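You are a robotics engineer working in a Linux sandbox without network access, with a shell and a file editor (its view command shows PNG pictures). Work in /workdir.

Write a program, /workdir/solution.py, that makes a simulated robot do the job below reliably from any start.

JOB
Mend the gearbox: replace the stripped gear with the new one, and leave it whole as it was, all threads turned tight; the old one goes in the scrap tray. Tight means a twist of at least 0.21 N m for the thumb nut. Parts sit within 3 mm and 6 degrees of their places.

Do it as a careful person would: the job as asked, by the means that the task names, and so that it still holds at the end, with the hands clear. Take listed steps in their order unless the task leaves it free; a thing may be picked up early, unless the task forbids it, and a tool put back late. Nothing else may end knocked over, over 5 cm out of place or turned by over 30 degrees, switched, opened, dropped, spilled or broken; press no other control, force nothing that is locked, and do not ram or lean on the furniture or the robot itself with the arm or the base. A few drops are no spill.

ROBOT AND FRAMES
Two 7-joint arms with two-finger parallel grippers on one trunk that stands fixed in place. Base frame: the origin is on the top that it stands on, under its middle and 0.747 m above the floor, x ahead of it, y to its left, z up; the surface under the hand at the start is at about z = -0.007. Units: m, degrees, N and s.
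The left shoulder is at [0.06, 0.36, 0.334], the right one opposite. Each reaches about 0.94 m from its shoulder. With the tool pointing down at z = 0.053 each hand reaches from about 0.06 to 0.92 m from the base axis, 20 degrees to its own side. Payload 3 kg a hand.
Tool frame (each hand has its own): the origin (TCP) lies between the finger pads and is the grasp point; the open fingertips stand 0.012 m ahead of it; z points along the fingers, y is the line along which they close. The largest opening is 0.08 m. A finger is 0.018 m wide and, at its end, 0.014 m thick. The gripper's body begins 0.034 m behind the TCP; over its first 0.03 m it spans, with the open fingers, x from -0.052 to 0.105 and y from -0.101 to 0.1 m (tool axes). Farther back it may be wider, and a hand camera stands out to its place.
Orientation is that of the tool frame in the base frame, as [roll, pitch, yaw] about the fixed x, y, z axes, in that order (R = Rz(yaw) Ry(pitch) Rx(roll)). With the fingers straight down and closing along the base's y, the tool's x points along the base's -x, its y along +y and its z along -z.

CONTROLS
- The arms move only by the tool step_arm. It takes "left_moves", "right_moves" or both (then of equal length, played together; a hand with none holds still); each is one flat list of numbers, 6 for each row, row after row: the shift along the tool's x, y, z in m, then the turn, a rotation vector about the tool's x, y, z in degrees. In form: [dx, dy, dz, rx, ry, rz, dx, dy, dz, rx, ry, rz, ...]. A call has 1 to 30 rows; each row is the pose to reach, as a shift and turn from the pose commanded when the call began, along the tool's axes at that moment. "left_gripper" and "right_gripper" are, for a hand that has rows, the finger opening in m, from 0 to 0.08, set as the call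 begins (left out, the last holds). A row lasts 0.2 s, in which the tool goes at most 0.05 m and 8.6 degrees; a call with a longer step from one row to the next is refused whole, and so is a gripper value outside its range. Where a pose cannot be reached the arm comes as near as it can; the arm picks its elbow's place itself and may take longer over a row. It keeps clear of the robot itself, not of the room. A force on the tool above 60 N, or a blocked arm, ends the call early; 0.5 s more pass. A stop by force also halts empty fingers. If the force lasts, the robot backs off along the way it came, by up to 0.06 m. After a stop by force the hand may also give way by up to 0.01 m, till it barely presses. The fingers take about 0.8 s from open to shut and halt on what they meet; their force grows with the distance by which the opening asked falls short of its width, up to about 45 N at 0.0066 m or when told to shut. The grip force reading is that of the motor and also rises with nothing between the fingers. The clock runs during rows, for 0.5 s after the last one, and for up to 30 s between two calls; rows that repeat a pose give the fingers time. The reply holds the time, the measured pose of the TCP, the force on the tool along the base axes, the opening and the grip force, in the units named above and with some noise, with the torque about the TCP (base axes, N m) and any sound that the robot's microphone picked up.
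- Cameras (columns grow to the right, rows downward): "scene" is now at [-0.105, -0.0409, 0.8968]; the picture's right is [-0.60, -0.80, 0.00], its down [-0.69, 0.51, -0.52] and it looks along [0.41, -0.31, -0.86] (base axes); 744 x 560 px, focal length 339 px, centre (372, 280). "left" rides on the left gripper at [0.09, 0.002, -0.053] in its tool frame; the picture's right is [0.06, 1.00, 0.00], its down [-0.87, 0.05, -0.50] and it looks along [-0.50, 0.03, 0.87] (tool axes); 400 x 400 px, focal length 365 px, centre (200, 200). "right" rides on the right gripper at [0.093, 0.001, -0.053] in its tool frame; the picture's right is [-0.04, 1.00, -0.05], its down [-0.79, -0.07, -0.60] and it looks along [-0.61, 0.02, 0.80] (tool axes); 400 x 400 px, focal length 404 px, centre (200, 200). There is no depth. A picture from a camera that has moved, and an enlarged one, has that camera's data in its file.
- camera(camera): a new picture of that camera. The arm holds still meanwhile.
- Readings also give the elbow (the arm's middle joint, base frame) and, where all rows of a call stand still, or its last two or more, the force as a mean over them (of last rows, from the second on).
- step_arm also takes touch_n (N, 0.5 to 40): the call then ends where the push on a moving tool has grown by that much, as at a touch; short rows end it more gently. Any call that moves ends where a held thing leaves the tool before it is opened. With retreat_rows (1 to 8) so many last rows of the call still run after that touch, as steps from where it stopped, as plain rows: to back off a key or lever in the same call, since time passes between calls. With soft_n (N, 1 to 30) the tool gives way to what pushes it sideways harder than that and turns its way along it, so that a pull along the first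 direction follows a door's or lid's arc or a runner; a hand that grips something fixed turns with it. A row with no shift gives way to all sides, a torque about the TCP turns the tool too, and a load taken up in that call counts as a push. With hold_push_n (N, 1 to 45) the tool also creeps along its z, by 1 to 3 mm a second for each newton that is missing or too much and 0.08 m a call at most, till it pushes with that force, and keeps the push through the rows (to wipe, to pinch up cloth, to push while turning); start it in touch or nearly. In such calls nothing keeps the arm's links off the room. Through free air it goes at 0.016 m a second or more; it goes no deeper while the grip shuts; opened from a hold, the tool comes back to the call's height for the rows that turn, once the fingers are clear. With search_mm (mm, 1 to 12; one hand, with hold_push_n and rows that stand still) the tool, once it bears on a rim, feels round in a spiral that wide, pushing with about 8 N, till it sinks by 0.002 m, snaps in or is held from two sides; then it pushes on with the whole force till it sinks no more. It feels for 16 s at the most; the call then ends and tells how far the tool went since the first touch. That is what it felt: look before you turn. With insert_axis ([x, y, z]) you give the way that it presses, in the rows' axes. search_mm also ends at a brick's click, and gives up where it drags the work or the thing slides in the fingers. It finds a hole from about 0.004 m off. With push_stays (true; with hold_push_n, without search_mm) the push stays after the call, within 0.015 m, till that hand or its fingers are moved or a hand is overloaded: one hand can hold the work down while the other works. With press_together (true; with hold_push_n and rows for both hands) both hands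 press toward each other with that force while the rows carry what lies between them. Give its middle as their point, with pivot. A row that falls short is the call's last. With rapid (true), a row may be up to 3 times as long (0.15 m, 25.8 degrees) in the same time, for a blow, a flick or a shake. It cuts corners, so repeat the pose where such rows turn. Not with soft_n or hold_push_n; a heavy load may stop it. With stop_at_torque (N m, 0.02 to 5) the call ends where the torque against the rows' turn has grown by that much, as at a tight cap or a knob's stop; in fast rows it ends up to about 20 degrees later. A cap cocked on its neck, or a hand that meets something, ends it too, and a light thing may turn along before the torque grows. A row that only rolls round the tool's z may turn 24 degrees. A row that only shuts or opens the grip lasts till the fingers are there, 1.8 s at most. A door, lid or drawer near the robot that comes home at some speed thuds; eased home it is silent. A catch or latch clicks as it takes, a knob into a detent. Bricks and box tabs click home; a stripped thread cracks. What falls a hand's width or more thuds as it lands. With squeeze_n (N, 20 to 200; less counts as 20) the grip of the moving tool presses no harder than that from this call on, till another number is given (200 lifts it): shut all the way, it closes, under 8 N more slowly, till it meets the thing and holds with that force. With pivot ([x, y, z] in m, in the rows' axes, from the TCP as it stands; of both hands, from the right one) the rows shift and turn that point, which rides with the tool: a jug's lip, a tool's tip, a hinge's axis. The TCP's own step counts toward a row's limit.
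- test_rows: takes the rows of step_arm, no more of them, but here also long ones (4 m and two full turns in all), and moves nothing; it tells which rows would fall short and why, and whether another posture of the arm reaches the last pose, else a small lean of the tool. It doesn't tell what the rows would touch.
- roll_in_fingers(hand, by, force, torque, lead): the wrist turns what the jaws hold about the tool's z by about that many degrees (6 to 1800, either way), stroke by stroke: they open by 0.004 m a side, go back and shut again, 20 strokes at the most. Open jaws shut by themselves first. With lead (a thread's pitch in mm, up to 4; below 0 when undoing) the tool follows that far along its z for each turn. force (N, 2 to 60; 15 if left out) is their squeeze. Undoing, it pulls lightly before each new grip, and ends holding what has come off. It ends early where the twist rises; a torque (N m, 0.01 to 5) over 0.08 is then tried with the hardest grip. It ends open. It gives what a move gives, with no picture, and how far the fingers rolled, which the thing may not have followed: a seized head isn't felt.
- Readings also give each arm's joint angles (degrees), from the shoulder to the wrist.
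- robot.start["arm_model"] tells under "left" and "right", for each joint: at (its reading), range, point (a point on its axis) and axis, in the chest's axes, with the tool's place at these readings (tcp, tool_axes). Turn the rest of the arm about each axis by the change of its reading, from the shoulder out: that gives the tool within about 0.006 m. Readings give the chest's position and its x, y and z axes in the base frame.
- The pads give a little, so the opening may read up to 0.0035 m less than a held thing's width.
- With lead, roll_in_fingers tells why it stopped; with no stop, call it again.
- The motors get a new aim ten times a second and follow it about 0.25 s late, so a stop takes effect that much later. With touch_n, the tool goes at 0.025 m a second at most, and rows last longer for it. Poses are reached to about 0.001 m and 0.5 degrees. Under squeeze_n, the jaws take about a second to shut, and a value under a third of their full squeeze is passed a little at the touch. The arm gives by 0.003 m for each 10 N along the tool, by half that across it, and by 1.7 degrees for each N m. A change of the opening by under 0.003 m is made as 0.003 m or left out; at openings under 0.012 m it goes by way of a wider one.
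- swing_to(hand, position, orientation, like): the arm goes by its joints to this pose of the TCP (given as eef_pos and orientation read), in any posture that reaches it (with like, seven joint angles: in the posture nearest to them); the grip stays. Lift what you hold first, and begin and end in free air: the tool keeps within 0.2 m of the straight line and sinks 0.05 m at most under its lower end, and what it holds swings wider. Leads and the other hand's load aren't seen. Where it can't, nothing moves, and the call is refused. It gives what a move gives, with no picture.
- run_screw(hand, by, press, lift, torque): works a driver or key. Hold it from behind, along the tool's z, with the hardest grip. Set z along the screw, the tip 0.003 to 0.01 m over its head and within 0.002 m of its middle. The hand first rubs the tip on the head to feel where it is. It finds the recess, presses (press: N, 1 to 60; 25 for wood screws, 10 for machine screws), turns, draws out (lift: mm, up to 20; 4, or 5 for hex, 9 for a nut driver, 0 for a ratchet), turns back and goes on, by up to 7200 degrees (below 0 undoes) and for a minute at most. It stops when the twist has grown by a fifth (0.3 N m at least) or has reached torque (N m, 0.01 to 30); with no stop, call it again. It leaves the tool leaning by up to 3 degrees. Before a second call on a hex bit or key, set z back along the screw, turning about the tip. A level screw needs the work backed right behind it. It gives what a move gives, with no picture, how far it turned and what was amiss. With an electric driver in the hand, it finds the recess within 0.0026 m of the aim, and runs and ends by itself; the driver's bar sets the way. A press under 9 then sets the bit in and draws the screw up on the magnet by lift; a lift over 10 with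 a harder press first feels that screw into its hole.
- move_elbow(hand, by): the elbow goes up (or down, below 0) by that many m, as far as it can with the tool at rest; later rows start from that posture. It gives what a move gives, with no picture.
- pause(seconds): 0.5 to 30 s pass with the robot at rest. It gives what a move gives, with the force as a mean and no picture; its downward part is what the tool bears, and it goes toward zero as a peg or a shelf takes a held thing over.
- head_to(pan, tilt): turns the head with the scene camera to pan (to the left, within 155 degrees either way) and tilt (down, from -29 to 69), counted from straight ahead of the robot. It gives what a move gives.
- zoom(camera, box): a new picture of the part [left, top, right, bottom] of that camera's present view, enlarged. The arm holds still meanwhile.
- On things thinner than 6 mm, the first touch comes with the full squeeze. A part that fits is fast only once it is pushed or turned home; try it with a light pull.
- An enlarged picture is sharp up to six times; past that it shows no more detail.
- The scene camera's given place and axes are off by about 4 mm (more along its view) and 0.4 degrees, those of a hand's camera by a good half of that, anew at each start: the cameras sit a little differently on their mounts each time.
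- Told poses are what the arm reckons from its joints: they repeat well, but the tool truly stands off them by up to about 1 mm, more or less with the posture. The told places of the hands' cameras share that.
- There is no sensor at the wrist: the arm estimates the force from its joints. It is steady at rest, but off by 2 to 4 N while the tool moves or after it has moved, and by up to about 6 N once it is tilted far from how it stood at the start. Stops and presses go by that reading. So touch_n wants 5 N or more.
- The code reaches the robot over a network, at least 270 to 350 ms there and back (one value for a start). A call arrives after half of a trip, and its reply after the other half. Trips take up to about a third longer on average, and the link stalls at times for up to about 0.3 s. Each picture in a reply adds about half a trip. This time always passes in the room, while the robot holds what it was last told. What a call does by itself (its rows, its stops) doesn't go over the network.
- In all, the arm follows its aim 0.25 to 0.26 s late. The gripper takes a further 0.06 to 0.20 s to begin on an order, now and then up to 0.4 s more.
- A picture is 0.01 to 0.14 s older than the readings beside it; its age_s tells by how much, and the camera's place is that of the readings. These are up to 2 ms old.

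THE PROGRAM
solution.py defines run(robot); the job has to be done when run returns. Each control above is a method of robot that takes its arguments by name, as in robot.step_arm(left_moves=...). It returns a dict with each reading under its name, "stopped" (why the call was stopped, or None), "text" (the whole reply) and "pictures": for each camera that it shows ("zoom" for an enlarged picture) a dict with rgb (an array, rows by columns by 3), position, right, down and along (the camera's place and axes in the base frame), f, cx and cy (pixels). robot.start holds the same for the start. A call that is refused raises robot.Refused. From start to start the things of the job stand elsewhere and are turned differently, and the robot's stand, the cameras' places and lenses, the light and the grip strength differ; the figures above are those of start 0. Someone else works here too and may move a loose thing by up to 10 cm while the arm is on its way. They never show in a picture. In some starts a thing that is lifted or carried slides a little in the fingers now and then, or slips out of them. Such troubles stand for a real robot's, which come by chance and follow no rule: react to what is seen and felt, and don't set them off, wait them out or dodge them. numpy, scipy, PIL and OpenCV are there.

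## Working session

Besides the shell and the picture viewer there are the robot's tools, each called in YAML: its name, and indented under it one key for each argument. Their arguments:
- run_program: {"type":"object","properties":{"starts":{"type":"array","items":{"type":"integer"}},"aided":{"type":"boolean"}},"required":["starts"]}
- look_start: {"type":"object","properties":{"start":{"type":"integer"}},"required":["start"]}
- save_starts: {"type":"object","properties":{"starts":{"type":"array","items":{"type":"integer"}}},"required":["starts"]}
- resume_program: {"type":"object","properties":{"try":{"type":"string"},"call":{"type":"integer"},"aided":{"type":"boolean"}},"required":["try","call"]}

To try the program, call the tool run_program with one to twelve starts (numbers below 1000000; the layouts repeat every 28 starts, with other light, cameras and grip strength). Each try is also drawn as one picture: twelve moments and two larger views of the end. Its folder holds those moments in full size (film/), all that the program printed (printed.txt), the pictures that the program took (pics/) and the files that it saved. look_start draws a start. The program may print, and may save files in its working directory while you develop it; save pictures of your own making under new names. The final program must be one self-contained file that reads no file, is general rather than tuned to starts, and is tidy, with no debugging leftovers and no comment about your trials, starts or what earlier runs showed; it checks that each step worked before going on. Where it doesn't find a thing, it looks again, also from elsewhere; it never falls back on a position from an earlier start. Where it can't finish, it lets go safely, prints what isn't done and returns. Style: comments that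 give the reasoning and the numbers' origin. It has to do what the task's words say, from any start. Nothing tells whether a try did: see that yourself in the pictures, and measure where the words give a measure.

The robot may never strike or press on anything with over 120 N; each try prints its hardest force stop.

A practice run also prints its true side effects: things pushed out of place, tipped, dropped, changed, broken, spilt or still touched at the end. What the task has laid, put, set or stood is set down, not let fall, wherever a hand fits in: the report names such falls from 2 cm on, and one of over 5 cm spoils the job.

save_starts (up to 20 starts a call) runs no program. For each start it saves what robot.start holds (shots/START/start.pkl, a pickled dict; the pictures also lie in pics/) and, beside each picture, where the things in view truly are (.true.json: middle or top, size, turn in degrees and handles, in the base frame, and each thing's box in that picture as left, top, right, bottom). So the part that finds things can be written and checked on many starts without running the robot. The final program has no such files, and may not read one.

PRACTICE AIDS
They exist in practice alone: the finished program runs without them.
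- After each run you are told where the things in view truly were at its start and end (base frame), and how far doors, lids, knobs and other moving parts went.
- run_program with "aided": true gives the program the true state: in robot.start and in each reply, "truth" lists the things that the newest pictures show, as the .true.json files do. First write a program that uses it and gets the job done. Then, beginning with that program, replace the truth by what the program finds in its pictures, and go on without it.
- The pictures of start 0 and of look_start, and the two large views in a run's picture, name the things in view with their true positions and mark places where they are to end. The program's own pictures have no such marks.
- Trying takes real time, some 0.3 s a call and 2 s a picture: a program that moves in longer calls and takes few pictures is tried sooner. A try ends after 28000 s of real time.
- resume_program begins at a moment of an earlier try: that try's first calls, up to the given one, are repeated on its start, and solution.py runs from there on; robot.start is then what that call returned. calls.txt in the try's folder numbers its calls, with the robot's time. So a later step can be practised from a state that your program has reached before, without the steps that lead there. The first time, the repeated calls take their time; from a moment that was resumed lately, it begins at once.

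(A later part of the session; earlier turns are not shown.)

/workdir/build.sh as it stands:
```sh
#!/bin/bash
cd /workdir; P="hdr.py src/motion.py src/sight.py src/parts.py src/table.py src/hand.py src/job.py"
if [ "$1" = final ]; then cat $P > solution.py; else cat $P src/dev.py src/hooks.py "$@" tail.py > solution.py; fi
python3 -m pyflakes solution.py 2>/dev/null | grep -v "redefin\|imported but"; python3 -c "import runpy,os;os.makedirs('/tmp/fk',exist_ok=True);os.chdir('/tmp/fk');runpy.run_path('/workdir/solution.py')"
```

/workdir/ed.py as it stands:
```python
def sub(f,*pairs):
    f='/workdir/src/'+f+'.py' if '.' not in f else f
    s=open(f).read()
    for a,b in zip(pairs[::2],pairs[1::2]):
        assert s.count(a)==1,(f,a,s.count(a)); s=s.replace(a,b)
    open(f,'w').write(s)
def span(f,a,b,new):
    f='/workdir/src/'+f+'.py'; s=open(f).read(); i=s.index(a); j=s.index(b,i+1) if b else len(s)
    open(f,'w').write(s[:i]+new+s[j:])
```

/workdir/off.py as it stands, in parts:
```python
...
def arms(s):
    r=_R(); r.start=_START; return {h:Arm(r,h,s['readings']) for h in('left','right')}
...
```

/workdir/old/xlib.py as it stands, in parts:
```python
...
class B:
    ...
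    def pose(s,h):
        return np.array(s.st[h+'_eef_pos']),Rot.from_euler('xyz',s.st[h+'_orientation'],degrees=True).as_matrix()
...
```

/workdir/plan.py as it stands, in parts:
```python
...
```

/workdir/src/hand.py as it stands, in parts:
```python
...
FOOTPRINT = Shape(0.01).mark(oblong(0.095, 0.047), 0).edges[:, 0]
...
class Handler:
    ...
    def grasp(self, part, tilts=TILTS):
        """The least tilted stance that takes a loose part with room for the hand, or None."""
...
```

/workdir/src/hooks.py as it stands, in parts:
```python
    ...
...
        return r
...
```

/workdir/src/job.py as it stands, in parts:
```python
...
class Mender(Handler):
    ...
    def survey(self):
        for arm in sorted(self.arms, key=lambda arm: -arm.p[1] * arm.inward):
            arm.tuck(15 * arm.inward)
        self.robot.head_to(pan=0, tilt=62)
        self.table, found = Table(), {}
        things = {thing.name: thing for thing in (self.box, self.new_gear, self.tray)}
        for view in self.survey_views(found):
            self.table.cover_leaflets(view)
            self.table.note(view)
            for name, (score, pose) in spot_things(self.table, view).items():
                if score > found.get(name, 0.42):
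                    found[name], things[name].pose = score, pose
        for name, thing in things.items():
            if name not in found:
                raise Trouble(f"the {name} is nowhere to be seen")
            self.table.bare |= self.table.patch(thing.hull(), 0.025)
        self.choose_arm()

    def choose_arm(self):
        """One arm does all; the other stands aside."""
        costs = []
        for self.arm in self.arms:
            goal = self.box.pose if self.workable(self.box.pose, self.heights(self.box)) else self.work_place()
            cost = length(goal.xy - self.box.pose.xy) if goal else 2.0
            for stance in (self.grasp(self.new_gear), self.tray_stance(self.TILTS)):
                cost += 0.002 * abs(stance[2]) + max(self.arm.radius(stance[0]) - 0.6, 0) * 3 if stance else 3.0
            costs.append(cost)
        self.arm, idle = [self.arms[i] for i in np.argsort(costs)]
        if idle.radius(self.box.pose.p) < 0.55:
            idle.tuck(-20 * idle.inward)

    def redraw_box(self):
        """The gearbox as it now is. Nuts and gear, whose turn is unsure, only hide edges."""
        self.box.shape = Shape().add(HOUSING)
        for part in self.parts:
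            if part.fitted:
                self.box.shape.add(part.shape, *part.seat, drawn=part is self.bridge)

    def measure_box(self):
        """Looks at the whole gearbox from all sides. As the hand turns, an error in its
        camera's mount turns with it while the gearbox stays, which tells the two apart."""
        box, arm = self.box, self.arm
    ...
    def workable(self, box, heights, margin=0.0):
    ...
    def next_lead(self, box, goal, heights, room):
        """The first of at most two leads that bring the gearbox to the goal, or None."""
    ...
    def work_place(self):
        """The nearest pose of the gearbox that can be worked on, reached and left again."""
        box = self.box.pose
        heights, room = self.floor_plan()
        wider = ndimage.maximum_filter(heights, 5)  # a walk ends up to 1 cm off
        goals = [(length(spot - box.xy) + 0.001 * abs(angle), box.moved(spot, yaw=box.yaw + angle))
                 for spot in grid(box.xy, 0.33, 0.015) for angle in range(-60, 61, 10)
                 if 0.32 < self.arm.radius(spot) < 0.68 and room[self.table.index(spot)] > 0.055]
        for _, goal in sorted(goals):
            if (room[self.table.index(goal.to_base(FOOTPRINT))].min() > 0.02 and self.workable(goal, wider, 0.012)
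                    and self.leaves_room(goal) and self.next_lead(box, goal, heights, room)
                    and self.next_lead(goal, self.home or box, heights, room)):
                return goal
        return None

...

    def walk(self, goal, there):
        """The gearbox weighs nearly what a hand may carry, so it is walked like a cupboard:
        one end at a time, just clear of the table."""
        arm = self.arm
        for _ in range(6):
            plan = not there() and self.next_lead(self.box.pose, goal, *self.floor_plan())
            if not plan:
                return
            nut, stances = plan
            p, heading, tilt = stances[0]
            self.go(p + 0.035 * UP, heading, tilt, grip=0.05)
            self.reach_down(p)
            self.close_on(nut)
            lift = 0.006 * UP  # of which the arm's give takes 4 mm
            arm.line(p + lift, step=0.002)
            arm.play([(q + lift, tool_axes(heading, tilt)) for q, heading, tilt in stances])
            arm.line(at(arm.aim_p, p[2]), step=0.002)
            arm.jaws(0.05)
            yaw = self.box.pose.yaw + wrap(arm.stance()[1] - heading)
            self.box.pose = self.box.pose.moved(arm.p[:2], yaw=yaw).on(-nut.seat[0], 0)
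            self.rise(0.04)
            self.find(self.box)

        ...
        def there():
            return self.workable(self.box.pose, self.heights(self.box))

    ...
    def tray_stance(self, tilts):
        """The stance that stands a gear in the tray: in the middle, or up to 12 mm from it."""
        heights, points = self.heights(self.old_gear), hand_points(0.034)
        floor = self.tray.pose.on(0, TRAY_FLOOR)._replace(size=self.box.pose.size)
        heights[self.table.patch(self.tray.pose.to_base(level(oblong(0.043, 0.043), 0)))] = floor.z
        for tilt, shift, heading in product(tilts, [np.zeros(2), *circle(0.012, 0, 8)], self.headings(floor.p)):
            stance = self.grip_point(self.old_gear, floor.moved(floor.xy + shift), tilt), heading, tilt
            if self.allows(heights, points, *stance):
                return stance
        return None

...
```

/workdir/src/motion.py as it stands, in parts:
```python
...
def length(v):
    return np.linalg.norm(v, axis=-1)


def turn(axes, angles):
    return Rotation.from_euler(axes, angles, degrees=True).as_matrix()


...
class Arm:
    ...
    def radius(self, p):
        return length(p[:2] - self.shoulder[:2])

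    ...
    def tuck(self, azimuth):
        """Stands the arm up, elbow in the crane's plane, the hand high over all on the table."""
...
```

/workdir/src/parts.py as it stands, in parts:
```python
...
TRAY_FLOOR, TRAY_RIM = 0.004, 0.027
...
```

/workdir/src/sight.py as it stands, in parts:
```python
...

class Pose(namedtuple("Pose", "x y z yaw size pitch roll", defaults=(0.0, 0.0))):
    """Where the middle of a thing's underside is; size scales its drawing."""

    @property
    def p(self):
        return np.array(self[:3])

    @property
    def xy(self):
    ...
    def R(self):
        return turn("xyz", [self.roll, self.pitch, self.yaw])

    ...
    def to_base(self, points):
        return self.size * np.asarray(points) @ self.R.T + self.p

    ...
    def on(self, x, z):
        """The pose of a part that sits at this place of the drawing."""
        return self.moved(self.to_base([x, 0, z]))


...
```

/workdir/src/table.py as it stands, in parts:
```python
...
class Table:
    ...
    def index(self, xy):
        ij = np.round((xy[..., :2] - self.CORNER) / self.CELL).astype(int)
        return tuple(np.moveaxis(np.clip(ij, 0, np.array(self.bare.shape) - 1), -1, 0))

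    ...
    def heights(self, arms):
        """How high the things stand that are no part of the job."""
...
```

```bash
cd /workdir && cat hdr.py tail.py src/dev.py src/hooks.py off.py plan.py
```

```text
"""Mends the gearbox: both thumb nuts and the bridge come off, the stripped gear goes in the
scrap tray, the new one on its shaft, and bridge and nuts go back on, turned tight.

Things are found by laying drawings of them on the edges in the pictures. Every step is
checked by sight or touch, and is begun anew, with a fresh look, if it went wrong.
"""
from collections import namedtuple
from contextlib import suppress
from functools import partial
from itertools import product

import cv2
import numpy as np
from scipy import ndimage
from scipy.spatial.transform import Rotation
_run0=run
def run(robot):
    import traceback
    try: _run0(Spy(robot))
    except Exception:
        log(traceback.format_exc()); builtins.print('CRASH')
import builtins, pickle, time as _time
_f = open('log.txt', 'w')
_shots = open('shots.pkl', 'wb')
_state = {'n': 0, 'truth': [], 't': 0}
def _fmt(x):
    if isinstance(x, (float, np.floating)): return '%g' % round(x, 4 if abs(x) < 2 else 1)
    if isinstance(x, (np.ndarray, list, tuple)) and np.ndim(np.array(x, dtype=object)) > 0: return '[' + ','.join(_fmt(v) for v in x) + ']'
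    return str(x)
def log(*a): builtins.print(_state['n'], 't%.0f' % _state['t'], *[_fmt(x) for x in a], file=_f, flush=True)
def T(name, near=None):
    c = [t for t in _state['truth'] if name in t['name'] and 'centre' in t]
    if not c: return None
    return c[0] if near is None else min(c, key=lambda t: np.linalg.norm(np.array(t['centre'][:len(near)]) - near))
def TS(name, near=None):
    t = T(name, near)
    return 'T(none)' if t is None else ('T(%s %s y%s t%s)' % (name, t['centre'], t.get('yaw'), t.get('tilt'))).replace(', ', ',')
class Spy:
    def __init__(s, r):
        s._r = r; s.start = r.start; s.Refused = r.Refused; s._last = dict(r.start); _state['truth'] = r.start.get('truth', [])
        s._c = open('trace.txt', 'w')
    def __getattr__(s, name):
        def call(**k):
            try:
                r = getattr(s._r, name)(**k)
            except s.Refused as e:
                log('REFUSED', name, str(e)[:200]); raise
            _state['n'] += 1; _state['t'] = r.get('t', _state['t'])
            if 'truth' in r:
                names = {t['name'] for t in r['truth']}
                _state['truth'] = r['truth'] + [t for t in _state['truth'] if t['name'] not in names]
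            s._last.update(r)
            h = 'left' if 'left_moves' in k else 'right'
            brief = {a: (b if 'moves' not in a else (len(b) // 6, [round(x, 4) for x in b[-6:]])) for a, b in k.items()}
            extra = [l for l in r['text'].split('\n') if not l.startswith(('t:', 'left_', 'right_', 'left joints', 'right joints', 'chest', 'head', 'taken'))]
            builtins.print(_state['n'], _state['t'], name, str(brief).replace(' ', ''), *[str(r.get(h + x, '')).replace(' ', '') for x in ('_eef_pos', '_orientation', '_ft_force', '_ft_torque', '_opening', '_grasp_force', '_joint angles')], extra, file=s._c, flush=True)
            for c, p in r.get('pictures', {}).items():
                cam = k.get('camera', c)
                pickle.dump(dict(n=_state['n'], tag=_state.get('tag'), cam=cam, pic=p, truth=_state['truth'], p=s._last.get(cam + '_eef_pos'), o=s._last.get(cam + '_orientation'), opening=s._last.get(cam + '_opening'), readings={a: b for a, b in s._last.items() if a.startswith(('left_', 'right_'))}), _shots); _shots.flush()
            return r
        return call

def _err(thing, pose=None):
    pose = pose or thing.pose
    name = {'gearbox': 'housing', 'tray': 'scrap'}.get(thing.name, thing.name)
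    t = T(name, pose.xy)
    if not t or 'foot_top_z' not in t: return '%s %s lean%.0f' % (thing.name, _fmt(list(pose[:4])), pose.lean)
    e = 1000 * (np.r_[pose.on(0, thing.height / 2).xy - t['centre'][:2], pose.z - t['foot_top_z'][0]])
    return '%s err[%.1f %.1f %.1f] yaw%.1f lean%.0f/%s' % (thing.name, *e, wrap(pose.yaw - t.get('yaw', 0), thing.period), pose.lean, t.get('tilt'))
def _hook(cls, name, after):
    f = getattr(cls, name)
    def g(self, *a, **k):
        old = _state.get('tag'); _state['tag'] = name + ' ' + str(getattr(a[0], 'name', '') if a else ''); _state['me'] = self
        try: r = f(self, *a, **k)
        finally: _state['tag'] = old
        o = after(self, r, *a)
        if o is not None: log(name, *o)
        return r
    setattr(cls, name, g)
_bf = best_fit
def best_fit(*a):
    r = _bf(*a); _state['score'] = round(float(r[0]), 2); return r
_F = lambda s: [round(float(v), 1) for v in s.arm.reading('ft_force')]
_hook(Handler, 'find', lambda s, r, t, *a: None)
_hook(Handler, 'refine', lambda s, r, t, v: (r, _state['score'], _err(t)))
_hook(Handler, 'seek', lambda s, r, t, *a: (r[0], _err(t, r[1])))
_hook(Handler, 'confirm', lambda s, r, t, *a: (r, _state['score'], _err(t)))
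_hook(Handler, 'see_hold', lambda s, r, h, v: (_state['score'], r and np.round(1000 * (r.p - s.hold.p), 1), r and _err(s.held, s.held_pose(r))))
_hook(Handler, 'set_down', lambda s, r, p, h, t, *a: (r, p, t, *a))
_hook(Mender, 'choose_arm', lambda s, r: (s.arm.side, len(s.table.leaflets), _err(s.box), _err(s.new_gear), _err(s.tray)))
_hook(Mender, 'measure_box', lambda s, r: (_err(s.box), s.box.pose.size, T('housing') and T('housing').get('size'), s.arm.mount, [n.slack for n in s.nuts]))
_hook(Mender, 'work_place', lambda s, r: (s.arm.side, r and np.array(r[:4]) - s.box.pose[:4]))
_hook(Mender, 'walk', lambda s, r, g, t: (s.off_by(s.box.pose, g),))
_hook(Mender, 'comes_up', lambda s, r: (r, round(1000 * (s.arm.p[2] - s.arm.aim_p[2]) + 3, 1), _F(s)))
_hook(Mender, 'twist', lambda s, r, n, z: (r, TS('thumb nut', s.arm.p), T('housing') and T('housing').get('yaw')))
_hook(Mender, 'offer', lambda s, r, p, *a: (_err(p, s.held_pose(s.hold)), 'aim', np.round(1000 * (s.held_pose(s.hold).xy - s.seat(p).xy), 1), _err(s.box)))
_hook(Mender, 'feel_for_hole', lambda s, r: (s.held and s.height_over(s.held.seat[1]),))
_hook(Mender, 'wiggle', lambda s, r, *a: (s.held and s.height_over(s.held.seat[1]),))
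_hook(Mender, 'sits', lambda s, r, p: (r, _state['score'], np.round(1000 * (p.pose.p - s.seat(p).p), 1), _err(p)))
def print(*a):
    log('PRINT', *a)
    if not str(a[0]).startswith('Trouble'): builtins.print(str(a[0])[:60])
# offline helpers
import pickle,glob,sys,time
for f in ['hdr.py','src/motion.py','src/sight.py','src/parts.py','src/table.py','src/hand.py','src/job.py']:
    try: exec(compile(open('/workdir/'+f).read(),f,'exec'))
    except FileNotFoundError: pass
from mont import mont
np.set_printoptions(precision=4,suppress=True,linewidth=200)
def shots(run):
    out=[]
    with open(f'/workdir/runs/{run}/shots.pkl','rb') as f:
        try:
            while 1: out.append(pickle.load(f))
        except EOFError: return out
def tr(s,name,near=None):
    c=[t for t in s['truth'] if name in t['name'] and 'centre' in t and 'size' in t]
    if not c: return None
    return c[0] if near is None else min(c,key=lambda t:length(np.array(t['centre'][:2])-near[:2]))
def tpose(s,name,k=None,near=None):
    t=tr(s,name,near)
    if not t and name=='scrap': t=[dict(centre=t['top'],foot_top_z=[t['top'][2]-0.004],yaw=t['yaw']) for t in s['truth'] if 'scrap' in t['name']][0]
    return t and Pose(*t['centre'][:2],t['foot_top_z'][0],t['yaw'],k or tr(s,'housing')['size'][0]/0.19)
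def mkview(s,mount=np.zeros(6)):
    if s['cam']=='scene': return View(s['pic'])
    R=turn('xyz',s['o']); v=View(s['pic'],R,mount); w=s['opening']/2
    for g in(-1,1): v.cover(np.array([[x*a,g*(w+y),z] for x in(-1,1) for a,y,z in((0.011,-0.002,0.014),(0.011,0.017,0.014),(0.013,-0.002,-0.04),(0.013,0.034,-0.02),(0.013,0.034,-0.04))])@R.T+s['p'])
    return v
def draw(view,items,size=400,crop=None,gain=True):
    im=view.rgb; o=np.zeros(2); h=max(im.shape[:2])
    if crop is not None:
        px=outline(*items[0],view)[1]; px=px[sample(view.open,px)>.5] if (sample(view.open,px)>.5).any() else px; h=np.ptp(px,axis=0).max()*crop; o=(px.max(0)+px.min(0))/2-h/2
    z=size/h; im=cv2.warpAffine(im,np.array([[z,0,-o[0]*z],[0,z,-o[1]*z]]),(size,size if crop else int(im.shape[0]*z)),flags=cv2.INTER_CUBIC)
    im=np.uint8(np.clip(255*(np.clip(im,0,255)/np.percentile(im,99))**0.7 if gain else im,0,255))[...,::-1].copy()
    for sh,po in items:
        px=outline(sh,po,view)[1]
        for q in (px[sample(view.open,px)>.5]-o)*z: cv2.circle(im,tuple(int(v) for v in np.round(q)),1 if size>450 else 0,(255,255,0),-1)
    return im
RUNS=[r.split('/')[-1] for r in sorted(glob.glob('/workdir/runs/01[345]_*'))]
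class _R: pass
def arms(s):
    r=_R(); r.start=_START; return {h:Arm(r,h,s['readings']) for h in('left','right')}
_START=pickle.load(open('/workdir/shots/24/start.pkl','rb'))
def mkview(s,mount=np.zeros(6)):
    A=arms(s)
    if s['cam']=='scene':
        v=View(s['pic'])
        for a in A.values(): cover_arm(v,a)
    else: v=View(s['pic'],A[s['cam']].R,mount); cover_fingers(v,A[s['cam']])
    return v
from off import *
from multiprocessing import Pool
import os
cv2.setNumThreads(1)
def load(r):
    S=[s for s in shots(r) if s['tag'] in('survey','sweep','tile','top')]; rb=_R(); rb.start=_START; M=Mender(rb); T=M.table; f=f'/tmp/tab{r}.pkl'
    if os.path.exists(f): T.top,T.bare,L=pickle.load(open(f,'rb')); T.leaflets=[Pose(*l) for l in L]
    else:
        V=[mkview(s) for s in S]; T.find_top(V[0]); T.find_leaflets(V[0])
        for v in V: T.cover_leaflets(v); T.note(v)
        pickle.dump((T.top,T.bare,[tuple(l) for l in T.leaflets]),open(f,'wb'))
    for th,n in((M.box,'housing'),(M.new_gear,'new gear'),(M.tray,'scrap')):
        th.pose=tpose(S[-1],n,1.0 if n=='scrap' else None)._replace(z=T.z); T.bare|=T.patch(th.hull(),0.025)
    return M
def one(r):
    M=load(r); T=M.table; t0=time.time(); Arm.tuck=lambda *a:None; M.choose_arm(); t0=time.time()-t0
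    g=M.box.pose if M.workable(M.box.pose,M.heights(M.box)) else M.work_place()
    h=M.heights()-T.z; im=np.uint8(np.dstack([np.where(T.top,230-np.sqrt(h)*330,60).clip(0,255)]*3))
    if g: im[T.index(g.to_base(FOOTPRINT))]=(0,0,255); M.box.pose=g
    a,b=M.grasp(M.new_gear),M.tray_stance(M.TILTS)
    im=im[::-1,::-1][50:-20,60:-50].copy(); cv2.putText(im,f'{r[9:]} {M.arm.side} {bool(g)} g{a and a[2]} t{b and b[2]} {t0:.0f}s',(5,14),0,0.5,(255,0,0),2); return im
if __name__=='__main__': mont(Pool(2).map(one,[r for r in RUNS if r not in('013_start18','013_start25')]),'v/a.png',5)
```

```bash
cd /workdir && sed -i '1a from off import _R,_START' plan.py && time python3 plan.py 2>&1 | tail -20
```

```text
Still running in the background as job /tmp/bash_jobs.1000/61a1ca218f2a (pid 3771).
```

```bash
ls -la /tmp/tab*; top -bn1 | head -15
```

```text
-rw-r--r-- 1 agent agent 202873 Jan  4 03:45 /tmp/tab013_start12.pkl
-rw-r--r-- 1 agent agent 202766 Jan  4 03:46 /tmp/tab013_start2.pkl
-rw-r--r-- 1 agent agent 202766 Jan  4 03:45 /tmp/tab014_start30.pkl
top - 03:55:03 up  1:29,  0 users,  load average: 2.00, 1.86, 1.43
Tasks: 85 total, 3 running, 82 sleep, 0 d-sleep, 0 stopped, 0 zombie
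%Cpu(s):100.0 us,  0.0 sy,  0.0 ni,  0.0 id,  0.0 wa,  0.0 hi,  0.0 si,  0.0 st 
MiB Mem :   3984.7 total,   3467.5 free,    464.4 used,    275.7 buff/cache     
MiB Swap:      0.0 total,      0.0 free,      0.0 used.   3520.3 avail Mem 

  PID USER      PR  NI    VIRT    RES    SHR S  %CPU  %MEM     TIME+ COMMAND
 3778 agent     20   0  490168  76344  18544 R  99.1   1.9   9:39.92 python3.13
 3779 agent     20   0  541024 127236  18480 R  99.1   3.1   9:37.79 python3.13
    1 root      10 -10   65664  13484  10048 S   0.0   0.3   0:18.81 process_a+
    2 root      20   0       0      0      0 S   0.0   0.0   0:00.00 kthreadd
    3 root      20   0       0      0      0 S   0.0   0.0   0:00.00 pool_work+
    4 root       0 -20       0      0      0 I   0.0   0.0   0:00.00 kworker/R+
    5 root       0 -20       0      0      0 I   0.0   0.0   0:00.00 kworker/R+
    6 root       0 -20       0      0      0 I   0.0   0.0   0:00.00 kworker/R+
```

```bash
kill -- -$(cat /tmp/bash_jobs.1000/61a1ca218f2a/pid); cd /workdir && cat > t.py <<'E'
from plan import *
import cProfile,pstats,signal
def stop(*a): raise KeyboardInterrupt
signal.signal(signal.SIGALRM,stop)
for r in ('013_start2','014_start30'):
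  M=load(r)
  print(r,M.box.pose[:4],M.new_gear.pose[:2],M.tray.pose[:2])
  for M.arm in M.arms:
    t=time.time(); g=M.grasp(M.new_gear); print(M.arm.side,'gear',g and g[2],time.time()-t); t=time.time(); g=M.tray_stance(M.TILTS); print('tray',g and g[2],time.time()-t)
    p=cProfile.Profile(); signal.alarm(20)
    try: p.enable(); print(M.work_place())
    except KeyboardInterrupt: print('slow')
    p.disable(); signal.alarm(0)
    s=pstats.Stats(p).stats
    print([(k[2],v[0],round(v[3],1)) for k,v in sorted(s.items(),key=lambda kv:-kv[1][3])[:9]])
E
python3 t.py
```

```text
013_start2 (0.28, 0.199, -0.005, 35.0) (0.481, 0.365) (0.6, 0.584)
right gear 30 0.030861616134643555
tray None 0.24066853523254395
slow
[('work_place', 1, 20.0), ('leaves_room', 68, 19.0), ('tray_stance', 45, 16.0), ('allows', 153354, 9.0), ('grip_point', 151043, 7.9), ('reaches', 153354, 5.7), ('length', 645676, 4.2), ('wrist', 310265, 3.8), ('R', 304185, 3.8)]
left gear 0 0.014182806015014648
tray 0 0.014289379119873047
Pose(x=np.float64(0.325), y=np.float64(0.169), z=-0.005, yaw=55.0, size=1.0473684210526317, pitch=0.0, roll=0.0)
[('work_place', 1, 0.6), ('index', 13073, 0.3), ('length', 28958, 0.2), ('norm', 28958, 0.1), ('radius', 20853, 0.1), ('moveaxis', 13073, 0.1), ('_wrapfunc', 26224, 0.1), ('normalize_axis_tuple', 26146, 0.1), ('clip', 13151, 0.1)]
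014_start30 (0.279, 0.199, -0.005, 35.0) (0.481, 0.365) (0.6, 0.584)
right gear 30 0.02623772621154785
tray None 0.26001620292663574
slow
[('work_place', 1, 20.0), ('leaves_room', 66, 19.0), ('tray_stance', 44, 16.2), ('allows', 152446, 9.2), ('grip_point', 150175, 8.1), ('reaches', 152446, 5.9), ('length', 642204, 4.0), ('R', 302430, 3.9), ('wrist', 308401, 3.9)]
left gear 0 0.011783361434936523
tray 0 0.011339426040649414
Pose(x=np.float64(0.324), y=np.float64(0.169), z=-0.005, yaw=55.0, size=1.0473684210526317, pitch=0.0, roll=0.0)
[('work_place', 1, 0.6), ('index', 13073, 0.3), ('length', 30765, 0.2), ('norm', 30765, 0.2), ('radius', 20853, 0.1), ('moveaxis', 13073, 0.1), ('_wrapfunc', 26224, 0.1), ('normalize_axis_tuple', 26146, 0.1), ('clip', 13151, 0.1)]
```

```bash
cd /workdir && cat > t.py <<'E'
from ed import *
span('job','    def choose_arm','    def redraw_box','''    def choose_arm(self):
        """One arm does all; the other stands aside."""
        costs = []
        for self.arm in self.arms:
            goal = self.box.pose
            if not self.workable(goal, self.heights(self.box)):
                goal = all(self.side_stances(None)) and self.work_place()
            cost = length(goal.xy - self.box.pose.xy) if goal else 2.0
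            for stance in self.side_stances(goal):
                cost += 0.002 * abs(stance[2]) + max(self.arm.radius(stance[0]) - 0.6, 0) * 3 if stance else 3.0
            costs.append(cost)
        self.arm, idle = [self.arms[i] for i in np.argsort(costs)]
        if idle.radius(self.box.pose.p) < 0.55:
            idle.tuck(-20 * idle.inward)

    def side_stances(self, box):
        """How the hand would get at the new gear and the tray with the gearbox there."""
        now, self.box.pose = self.box.pose, box
        stances = self.grasp(self.new_gear), self.tray_stance(self.TILTS)
        self.box.pose = now
        return stances

''')
span('job','        for _, goal in sorted(goals):','    def walk','''        goals = (goal for _, goal in sorted(goals) if room[self.table.index(goal.to_base(FOOTPRINT))].min() > 0.02
                 and self.workable(goal, wider, 0.012))
        for goal in islice(goals, 150):
            if (self.next_lead(box, goal, heights, room) and self.next_lead(goal, self.home or box, heights, room)
                    and all(self.side_stances(goal))):
                return goal
        return None

''')
sub('job',"floor = self.tray.pose.on(0, TRAY_FLOOR)._replace(size=self.box.pose.size)","floor = self.tray.pose.on(0, TRAY_FLOOR)._replace(size=self.new_gear.pose.size)")
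sub('/workdir/hdr.py','import product','import islice, product')
sub('sight','''        return turn("xyz", [self.roll, self.pitch, self.yaw])''','''        return axes_of(self.roll, self.pitch, self.yaw)''',
'''class Pose(''','''@lru_cache(1000)
def axes_of(roll, pitch, yaw):
    return turn("xyz", [roll, pitch, yaw])


class Pose(''')
sub('/workdir/hdr.py','import partial','import lru_cache, partial')
E
python3 t.py; time timeout 560 python3 plan.py 2>&1 | tail
```

```text
real	1m12.090s
user	2m17.650s
sys	0m2.532s
```

View /workdir/v/a.png

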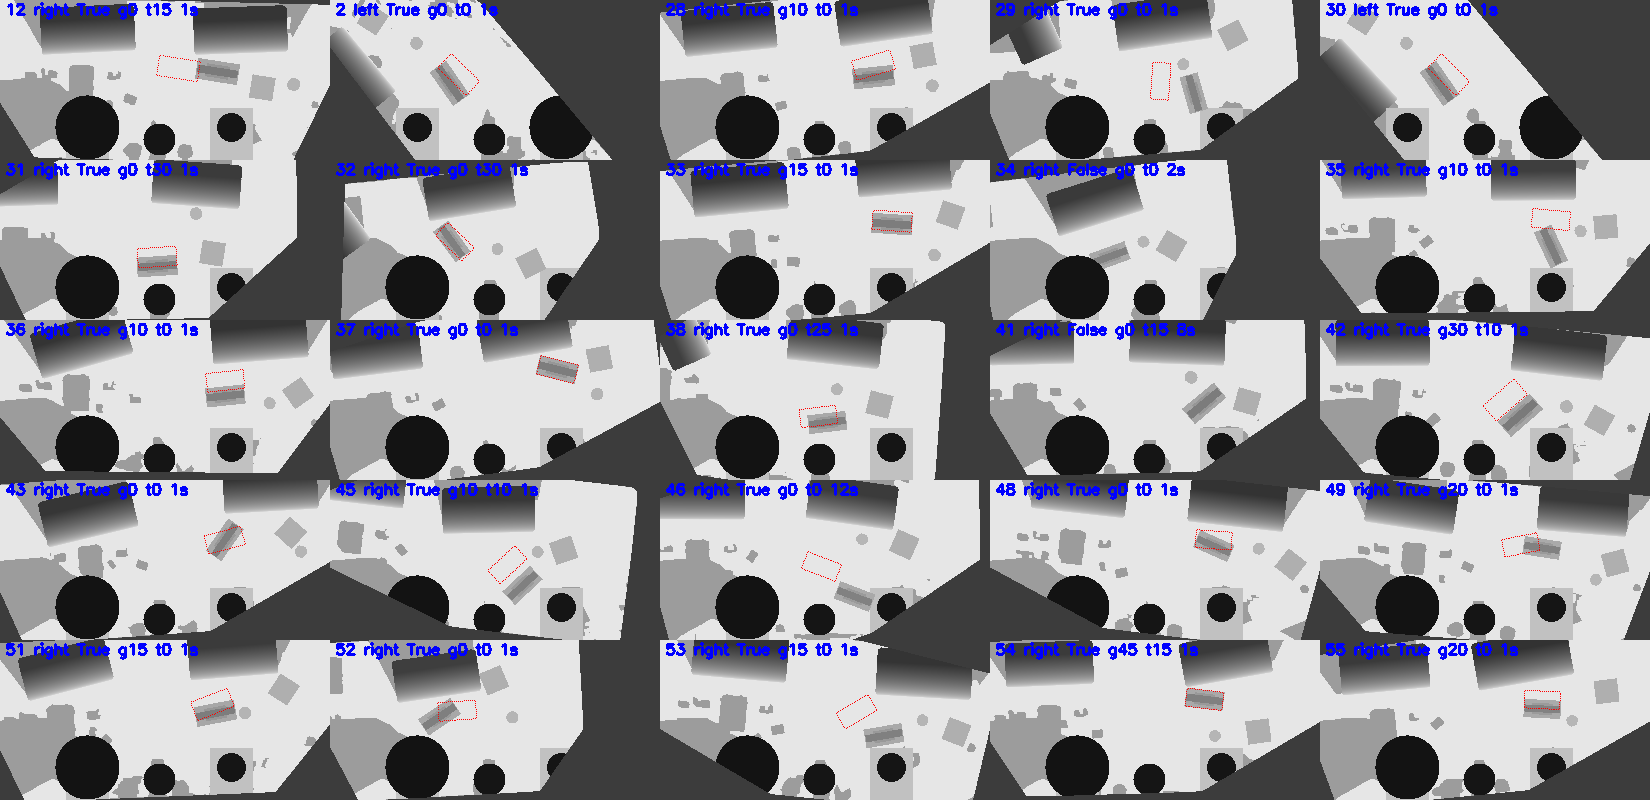

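```bash
cd /workdir && python3 - <<'E'
from ed import *
sub('job',"if score > found.get(name, 0.42):","if score > found.get(name, 0.33 if name == \"new gear\" else 0.42):")
E
./build.sh && echo ok
```

```text
ok
```

run_program:
  starts: [5,9,11]
  aided: true

```text
start 5: the program ran to its end; ended at 893 s after 395 calls; force stops 0; side effects: none; picture: runs/016_start5/film.png
truly, at the start (base frame, m): gearbox housing middle [0.377, -0.363, 0.041], turned -94.0 degrees; step gear middle [0.378, -0.348, 0.047], turned -94.0 degrees; gear bridge middle [0.377, -0.363, 0.07], turned -94.0 degrees; thumb nut middle [0.383, -0.285, 0.085], turned -94.0 degrees; thumb nut middle [0.371, -0.442, 0.086], turned -86.0 degrees; stripped gear middle [0.375, -0.385, 0.052], turned -94.0 degrees; scrap tray top [0.423, -0.655, -0.003], turned 161.0 degrees; scrap tray middle [0.423, -0.655, 0.007], turned 161.0 degrees; motor pinion middle [0.38, -0.314, 0.035], turned to 0.0 degrees (shut 0.0, open 360.0); gearbox leaflet middle [0.647, -0.418, 0.133], turned -84.0 degrees; wheel motor middle [0.304, 0.222, 0.018], turned -85.0 degrees
truly, at the end (base frame, m): gearbox housing middle [0.377, -0.364, 0.041], turned -94.0 degrees; step gear middle [0.379, -0.348, 0.047], turned -94.0 degrees; new gear middle [0.376, -0.385, 0.052], turned -176.0 degrees; gear bridge middle [0.377, -0.363, 0.07], turned -95.0 degrees; thumb nut middle [0.383, -0.285, 0.085], turned 23.0 degrees; thumb nut middle [0.371, -0.442, 0.085], turned 23.0 degrees; stripped gear middle [0.416, -0.647, 0.008], turned -179.0 degrees; scrap tray top [0.423, -0.655, -0.003], turned 161.0 degrees
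truly, parts that move: motor pinion turns from 0 (shut) to 360 (open) degrees: 0 at the start, 0 to 0 on the way, 0 at the end
The gearbox is mended.

start 9: the program ran to its end; ended at 774 s after 334 calls; force stops 0; side effects: none; picture: runs/016_start9/film.png
truly, at the start (base frame, m): gearbox housing middle [0.45, -0.339, 0.041], turned -104.0 degrees; step gear middle [0.454, -0.324, 0.046], turned -104.0 degrees; new gear middle [0.327, -0.538, 0.004], turned 104.0 degrees; gear bridge middle [0.45, -0.339, 0.069], turned -104.0 degrees; thumb nut middle [0.469, -0.264, 0.084], turned 173.0 degrees; thumb nut middle [0.432, -0.414, 0.084], turned -176.0 degrees; stripped gear middle [0.445, -0.36, 0.051], turned -104.0 degrees; scrap tray top [0.503, -0.549, -0.003], turned -79.0 degrees; gearbox leaflet middle [0.63, -0.18, 0.126], turned -80.0 degrees; motor pinion middle [0.462, -0.292, 0.035], turned to 0.0 degrees (shut 0.0, open 360.0); scrap tray middle [0.503, -0.549, 0.007], turned -79.0 degrees; control board middle [0.274, 0.25, 0.003], turned -62.0 degrees
truly, at the end (base frame, m): gearbox housing middle [0.453, -0.339, 0.041], turned -104.0 degrees; step gear middle [0.457, -0.324, 0.046], turned -136.0 degrees; new gear middle [0.448, -0.36, 0.051], turned -162.0 degrees; gear bridge middle [0.454, -0.339, 0.069], turned -104.0 degrees; thumb nut middle [0.472, -0.264, 0.083], turned 108.0 degrees; thumb nut middle [0.434, -0.414, 0.083], turned 130.0 degrees; stripped gear middle [0.502, -0.549, 0.008], turned -166.0 degrees; scrap tray top [0.503, -0.549, -0.003], turned -79.0 degrees
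truly, parts that move: motor pinion turns from 0 (shut) to 360 (open) degrees: 0 at the start, 0 to 63.9 on the way, 63.9 at the end
The gearbox is mended.

start 11: the program ran to its end; ended at 609 s after 265 calls; force stops 0; side effects: none; picture: runs/016_start11/film.png
truly, at the start (base frame, m): gearbox housing middle [0.418, -0.32, 0.043], turned -96.0 degrees; step gear middle [0.419, -0.306, 0.048], turned -96.0 degrees; new gear middle [0.422, -0.649, 0.009], turned 94.0 degrees; gear bridge middle [0.418, -0.32, 0.069], turned -96.0 degrees; thumb nut middle [0.425, -0.25, 0.082], turned -96.0 degrees; thumb nut middle [0.411, -0.391, 0.085], turned -76.0 degrees; stripped gear middle [0.416, -0.34, 0.052], turned -96.0 degrees; scrap tray top [0.315, -0.654, 0.003], turned 16.0 degrees; gearbox leaflet middle [0.644, -0.461, 0.134], turned -84.0 degrees; scrap tray middle [0.315, -0.654, 0.013], turned 16.0 degrees; wheel motor middle [0.345, 0.183, 0.025], turned -86.0 degrees
truly, at the end (base frame, m): gearbox housing middle [0.419, -0.321, 0.043], turned -95.0 degrees; step gear middle [0.42, -0.306, 0.048], turned -112.0 degrees; new gear middle [0.417, -0.341, 0.052], turned 61.0 degrees; gear bridge middle [0.378, -0.126, 0.005], turned -102.0 degrees; thumb nut middle [0.431, -0.14, 0.007], turned 68.0 degrees; thumb nut middle [0.416, -0.5, 0.007], turned 105.0 degrees; stripped gear middle [0.316, -0.655, 0.013], turned 170.0 degrees; scrap tray top [0.315, -0.654, 0.003], turned 16.0 degrees
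truly, parts that move: motor pinion turns from 0 (shut) to 360 (open) degrees: -0 at the start, -15.4 to 36.8 on the way, 33.5 at the end
Not done: fitting the bridge; tightening the first nut; tigh
```

```bash
cd /workdir && cut -c1-170 runs/016_start5/log.txt
```

```text
17 t44 work_place right [0.015,0,0,0]
17 t44 choose_arm right 2 gearbox err[0.1 2.4 2.0] yaw-0.1 lean0/0 new gear err[0.6 -0.4 2.0] yaw-0.3 lean0/0 tray [0.4198,-0.6398,-0.005,70.7] lean0
19 t50 refine True 0.52 gearbox err[-1.0 0.8 2.0] yaw-0.6 lean0/0
32 t70 measure_box gearbox err[-0.1 0.2 1.2] yaw-0.4 lean0/0 1.0275 [0.196,0.093,0.097] [-0.0003,-0.0002,-0.0001,-0.013,0.0253,-0.0325] [0,0.0006]
32 t70 work_place right [0.015,0,0,0]
42 t94 refine True 0.6 gearbox err[0.4 0.7 1.2] yaw-0.1 lean0/0
42 t94 walk 0.014
44 t96 refine True 0.6 gearbox err[0.2 0.8 1.2] yaw-0.1 lean0/0
56 t115 measure_box gearbox err[0.7 1.1 1.0] yaw-0.0 lean0/0 1.0254 [0.196,0.093,0.097] [-0.0001,0,0,-0.0391,0.0195,-0.0382] [0,0.0008]
59 t125 refine True 0.61 gearbox err[0.5 1.5 1.0] yaw-0.1 lean0/0
83 t187 comes_up False -0 [1.4,-0.1,-9.6]
86 t195 comes_up False 0.1 [-1.4,4.2,-9.6]
89 t203 comes_up False 0.1 [1.4,1.6,-6.8]
92 t212 comes_up False -0 [2.9,0.3,-8.6]
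95 t220 comes_up True 2.3 [1.6,-0.6,-1.4]
96 t220 see_hold 0.88 [0.4,-0.2,0.9] thumb nut err[-0.2 -0.1 -1.6] yaw0.0 lean0/0
98 t222 see_hold 0.87 [-0,-0,1.1] thumb nut err[-0.4 0.1 -1.1] yaw0.0 lean0/0
102 t232 set_down True [0.4,-0.17,0.0107] 0 0
105 t239 refine True 0.58 gearbox err[0.3 0.7 1.0] yaw-0.1 lean0/0
125 t289 comes_up False -0 [0.8,-3.5,-8]
128 t297 comes_up False 0.2 [-0.5,-2.2,-8.8]
131 t304 comes_up False 0.1 [2.1,0.3,-10.1]
134 t313 comes_up False 0.1 [-0.9,-1,-10.6]
137 t321 comes_up True 3.4 [-1,0,-1]
138 t321 see_hold 0.92 [0.3,-0,0] thumb nut err[0.0 0.4 -1.1] yaw-2.1 lean1/0
140 t323 see_hold 0.86 [0.2,-0.1,-0.1] thumb nut err[-0.5 0.7 -1.0] yaw-1.6 lean0/0
144 t332 set_down True [0.46,-0.515,0.0107] 0 0
146 t338 refine True 0.6 gearbox err[0.4 0.9 1.0] yaw-0.0 lean0/0
150 t347 see_hold 0.77 [0.2,0,1] bridge err[-0.3 0.6 -1.2] yaw-0.0 lean1/0
152 t350 see_hold 0.85 [0.6,-0.4,4.3] bridge err[-0.1 0.4 -0.5] yaw-0.3 lean1/0
156 t361 set_down True [0.31,-0.125,0.0126] 0 0
159 t368 refine True 0.51 gearbox err[-0.1 1.1 1.0] yaw0.0 lean0/0
163 t376 see_hold 0.48 [0.3,0.2,2] stripped gear err[-0.7 0.3 -2.5] yaw-0.4 lean0/0
166 t385 refine True 0.48 tray err[-7.5 8.9 1.0] yaw-0.3 lean0/0
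167 t385 see_hold 0.54 [1.3,0.4,1] stripped gear err[-0.8 0.9 -1.9] yaw-0.4 lean1/0
172 t396 set_down True [0.4162,-0.6469,0.0198] 0
174 t399 refine True 0.42 tray err[-1.5 3.7 1.0] yaw-0.2 lean0/0
176 t401 refine True 0.62 stripped gear err[-0.8 1.9 0.8] yaw0.3 lean0/0
178 t405 refine True 0.82 new gear err[0.5 1.1 1.0] yaw-0.4 lean0/0
180 t408 refine True 0.72 new gear err[-0.7 2.1 1.0] yaw-0.4 lean0/0
184 t413 see_hold 0.7 [-1.4,0.2,2.8] new gear err[-0.9 1.8 -2.0] yaw-0.2 lean1/0
186 t415 see_hold 0.62 [-1.8,0.4,2.6] new gear err[-0.5 1.6 -2.3] yaw-0.2 lean1/0
191 t425 set_down True [0.265,-0.62,0.0198] 15.2 0
193 t427 refine True 0.74 new gear err[-0.4 2.2 1.0] yaw-0.3 lean0/0
195 t430 refine True 0.61 new gear err[-1.4 2.8 1.0] yaw-0.4 lean0/0
199 t435 see_hold 0.67 [-1.5,0.1,3] new gear err[-0.5 1.5 -2.0] yaw-0.3 lean0/0
202 t442 see_hold 0.66 [-2,-0.2,3.1] new gear err[-1.0 -0.0 -1.5] yaw0.3 lean1/0
203 t444 offer new gear err[-2.5 -1.4 2.1] yaw-0.1 lean0/0 aim [-0,0.1] gearbox err[-0.1 1.1 1.0] yaw0.0 lean0/0
205 t453 feel_for_hole 0.0018
210 t461 refine True 0.51 gearbox err[-0.2 1.2 1.0] yaw0.0 lean0/0
213 t466 sits True 0.68 [1,0,-1] new gear err[0.4 0.6 -1.5] yaw-0.4 lean0/0
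215 t470 refine True 0.69 bridge err[-0.4 0.4 1.0] yaw0.1 lean0/0
217 t474 refine True 0.62 bridge err[0.1 -0.4 1.0] yaw0.0 lean0/0
221 t479 see_hold 0.88 [-1,-0.3,2.6] bridge err[0.2 0.6 -1.5] yaw0.1 lean1/0
224 t485 see_hold 0.87 [-1,-0.3,1.9] bridge err[-0.3 0.1 -1.6] yaw-0.1 lean1/0
225 t487 offer bridge err[0.1 -0.9 2.3] yaw-0.3 lean0/0 aim [0.3,-0] gearbox err[-0.2 1.2 1.0] yaw0.0 lean0/0
227 t495 feel_for_hole 0.002
233 t506 refine True 0.6 gearbox err[0.2 0.6 1.0] yaw-0.7 lean0/0
236 t511 sits True 0.69 [0,-0.1,-0.1] bridge err[0.2 0.4 -0.3] yaw0.3 lean0/0
238 t514 refine True 0.66 thumb nut err[-1.0 0.2 1.0] yaw-0.2 lean0/0
240 t517 refine True 0.6 thumb nut err[-1.1 -0.6 1.0] yaw-1.7 lean0/0
244 t523 see_hold 0.91 [-0.6,-0.1,2.4] thumb nut err[-0.3 0.5 -1.3] yaw-0.4 lean1/0
247 t530 see_hold 0.9 [-1.3,-0,3.3] thumb nut err[-0.5 -0.0 -2.1] yaw-0.7 lean0/0
248 t532 offer thumb nut err[0.2 -0.3 0.5] yaw-0.6 lean0/0 aim [-0.2,0.3] gearbox err[0.2 0.6 1.0] yaw-0.7 lean0/0
252 t542 comes_up False 0.1 [0,5,-8.1]
256 t547 refine True 0.59 gearbox err[0.1 0.6 1.0] yaw-0.3 lean0/0
291 t660 twist 0.35 T(thumb nut [0.4,-0.283,0.085] y23.0 t0) -100
294 t665 twist 0.37 T(thumb nut [0.4,-0.283,0.085] y20.0 t0) -100
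297 t670 twist 0.55 T(thumb nut [0.4,-0.283,0.085] y17.0 t0) -100
300 t675 refine True 0.61 gearbox err[-0.1 1.3 1.0] yaw-0.9 lean0/0
303 t679 sits True 0.6 [-0.7,-0.3,-0.1] thumb nut err[-0.0 -0.6 -0.1] yaw1.3 lean0/0
305 t684 refine True 0.58 thumb nut err[-0.6 1.5 1.0] yaw-1.9 lean0/0
307 t687 refine True 0.74 thumb nut err[-1.2 1.2 1.0] yaw-0.9 lean0/0
311 t692 see_hold 0.95 [-1.1,0.3,2.5] thumb nut err[-0.0 0.6 -1.5] yaw0.2 lean0/0
314 t700 see_hold 0.87 [-1.2,-0.3,2.8] thumb nut err[-0.7 0.4 -1.9] yaw0.1 lean0/0
315 t702 offer thumb nut err[1.0 -0.6 1.7] yaw0.0 lean0/0 aim [-0.2,-0.3] gearbox err[-0.1 1.3 1.0] yaw-0.9 lean0/0
317 t707 feel_for_hole 0.0079
320 t714 comes_up False 0.1 [0.8,-0.5,-9.7]
324 t720 refine True 0.6 gearbox err[0.1 0.4 1.0] yaw-0.4 lean0/0
359 t826 twist 0.32 T(thumb nut [0.37,-0.437,0.085] y23.0 t0) -101
362 t830 twist 0.39 T(thumb nut [0.37,-0.437,0.085] y19.0 t0) -101
365 t835 twist 0.49 T(thumb nut [0.37,-0.437,0.085] y16.0 t0) -101
368 t840 refine True 0.62 gearbox err[-0.0 0.9 1.0] yaw-0.5 lean0/0
371 t844 sits True 0.76 [0.5,-0.6,-0.8] thumb nut err[-0.0 0.9 -0.7] yaw2.6 lean0/0
373 t848 refine True 0.61 gearbox err[0.1 0.9 1.0] yaw-0.5 lean0/0
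383 t868 refine True 0.57 gearbox err[-0.6 0.9 1.0] yaw-0.5 lean0/0
393 t888 refine True 0.58 gearbox err[0.2 1.5 1.0] yaw-0.5 lean0/0
393 t888 walk 0.0006
395 t893 PRINT The gearbox is mended.
```

```bash
cd /workdir && grep -v "comes_up False" runs/016_start11/log.txt | cut -c1-170 
```

```text
17 t48 choose_arm right 2 gearbox err[-2.2 4.3 -4.0] yaw0.2 lean0/0 new gear err[-3.0 7.1 -4.0] yaw-0.0 lean0/0 tray [0.313,-0.6544,-0.005,16.2] lean0
19 t52 refine True 0.48 gearbox err[2.2 -2.6 -4.0] yaw0.2 lean0/0
29 t72 measure_box gearbox err[-0.3 -0.3 2.7] yaw0.1 lean0/0 0.9041 [0.177,0.084,0.088] [0.0003,0.0018,-0.001,-0.0384,0.0381,-0.0238] [0,0.0023]
31 t79 refine True 0.69 gearbox err[-0.7 -0.3 2.7] yaw0.2 lean0/0
80 t211 comes_up True 3.3 [-2.1,2.1,-1.8]
81 t211 see_hold 0.8 [0.8,-0.3,3.3] thumb nut err[-0.2 -0.3 -3.4] yaw-0.2 lean1/0
83 t213 see_hold 0.8 [-0.8,0.1,4.5] thumb nut err[-1.4 0.4 -4.9] yaw-0.5 lean0/0
87 t222 set_down True [0.43,-0.14,0.0191] 0 0
89 t227 refine True 0.71 gearbox err[-0.7 -0.5 2.7] yaw-0.1 lean0/0
130 t333 comes_up True 2.4 [-1.1,0.8,-0.1]
131 t333 see_hold 0.81 [-0.2,0,3.3] thumb nut err[-0.5 0.2 -4.0] yaw-0.3 lean0/0
133 t335 see_hold 0.79 [-0.5,0.3,3.2] thumb nut err[-0.6 0.1 -4.4] yaw0.5 lean0/0
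137 t344 set_down True [0.415,-0.5,0.0178] 0 0
139 t349 refine True 0.62 gearbox err[-1.1 -0.7 2.7] yaw-0.3 lean0/0
143 t356 see_hold 0.85 [-0.8,-0.3,3.9] bridge err[-0.0 0.1 -4.7] yaw-0.3 lean0/0
145 t359 see_hold 0.88 [-1,0.2,3.9] bridge err[-1.0 1.1 -4.5] yaw-0.3 lean1/0
149 t369 set_down True [0.325,-0.155,0.0161] 0 0
151 t373 refine True 0.62 gearbox err[-0.8 -0.4 2.7] yaw-0.2 lean0/0
155 t380 see_hold 0.54 [0.6,0.1,4.5] stripped gear err[-1.1 0.1 -4.8] yaw-0.1 lean0/0
158 t390 refine True 0.54 tray err[1.2 -0.5 2.7] yaw0.1 lean0/0
159 t390 see_hold 0.53 [1.1,0.4,4.7] stripped gear err[-0.5 1.1 -3.9] yaw0.4 lean1/0
163 t399 set_down True [0.3164,-0.6547,0.0271] 0
165 t402 refine True 0.54 tray err[1.2 -0.7 2.7] yaw-0.0 lean0/0
167 t404 refine True 0.65 stripped gear err[-0.3 0.8 2.5] yaw0.1 lean0/0
169 t408 refine True 0.77 new gear err[-0.9 1.1 2.7] yaw-0.2 lean0/0
171 t411 refine True 0.52 new gear err[-2.8 3.8 2.7] yaw-0.3 lean0/0
175 t416 see_hold 0.59 [-3.7,-0,6.2] new gear err[-1.3 1.8 -3.5] yaw-0.4 lean2/0
178 t424 see_hold 0.62 [-3.7,-0.1,6.9] new gear err[-0.8 -0.2 -4.1] yaw-0.5 lean0/0
179 t426 offer new gear err[-4.1 -2.7 3.0] yaw-0.1 lean0/0 aim [0.5,-0.1] gearbox err[-0.8 -0.4 2.7] yaw-0.2 lean0/0
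181 t435 feel_for_hole 0.0197
183 t440 wiggle 0.0192
185 t447 feel_for_hole 0.0126
187 t452 wiggle 0.002
189 t458 wiggle 0.0018
189 t458 PRINT Trouble in fitting the new gear: the new gear does not go down to its seat
191 t461 see_hold 0.61 [-3.8,0.2,6.1] new gear err[-1.1 0.4 -4.5] yaw1.0 lean1/1
195 t472 set_down True [0.535,-0.155,0.0243] -2.5 0
197 t474 refine True 0.62 new gear err[-2.2 0.4 2.7] yaw-0.7 lean0/0
199 t478 refine True 0.52 new gear err[-3.3 -4.1 2.7] yaw-0.7 lean0/0
203 t484 see_hold 0.58 [-4,0.3,6.1] new gear err[-1.8 -0.8 -3.4] yaw0.8 lean2/0
206 t491 see_hold 0.62 [-4.1,0.4,6.4] new gear err[-1.7 0.4 -3.5] yaw0.5 lean0/0
207 t493 offer new gear err[-4.6 -2.3 2.1] yaw-3.1 lean0/0 aim [-0,0.3] gearbox err[-0.8 -0.4 2.7] yaw-0.2 lean0/0
209 t502 feel_for_hole 0.0098
211 t506 wiggle 0.0075
213 t512 wiggle 0.0021
215 t517 wiggle 0.0019
220 t524 refine True 0.58 gearbox err[-0.8 -0.3 2.7] yaw-0.3 lean0/0
223 t528 sits True 0.64 [0.4,-0.4,-1.7] new gear err[-0.2 0.1 -2.0] yaw-0.1 lean0/0
225 t532 refine True 0.72 bridge err[-1.2 -1.1 2.7] yaw-0.5 lean0/0
227 t536 refine False 0.21 bridge err[-40.2 -59.1 2.7] yaw-1.5 lean0/0
229 t540 refine False 0.13 bridge err[-40.2 -59.1 2.7] yaw-1.5 lean0/0
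231 t542 seek 0.8595 bridge err[-1.5 -2.9 2.7] yaw-0.5 lean0/0
233 t553 seek 0.6775 bridge err[-1.4 -1.2 2.7] yaw-0.5 lean0/0
233 t553 confirm True 0.72 bridge err[-1.4 -1.1 2.7] yaw-0.5 lean0/0
235 t557 refine True 0.43 bridge err[-1.7 -0.8 2.7] yaw-0.6 lean0/0
239 t563 see_hold 0.9 [-0.4,0.1,6.2] bridge err[-0.8 -0.4 -3.5] yaw0.3 lean0/0
241 t567 PRINT Trouble in fitting the bridge: the bridge slipped out of the fingers
245 t573 refine False 0.24 bridge err[13.6 -27.7 2.7] yaw5.4 lean0/0
247 t576 seek 0.916 bridge err[0.7 -1.4 2.7] yaw-0.3 lean0/0
249 t587 seek 0.7396 bridge err[-0.5 -0.4 2.7] yaw-0.3 lean0/0
249 t587 confirm True 0.74 bridge err[0.4 -0.1 -0.5] yaw-0.3 lean0/0
249 t587 PRINT Trouble in fitting the bridge: there is no room to take the bridge
253 t592 refine True 0.77 bridge err[0.6 -0.4 -0.5] yaw-0.3 lean0/0
253 t592 PRINT Trouble in fitting the bridge: there is no room to take the bridge
257 t597 refine True 0.77 bridge err[0.5 -0.2 -0.5] yaw-0.3 lean0/0
257 t597 PRINT Trouble in fitting the bridge: there is no room to take the bridge
261 t602 refine True 0.78 bridge err[0.6 -0.3 -0.5] yaw-0.3 lean0/0
261 t602 PRINT Trouble in fitting the bridge: there is no room to take the bridge
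265 t609 PRINT Not done: fitting the bridge; tightening the first nut; tightening the second nut; putting the gearbox back in its place
```

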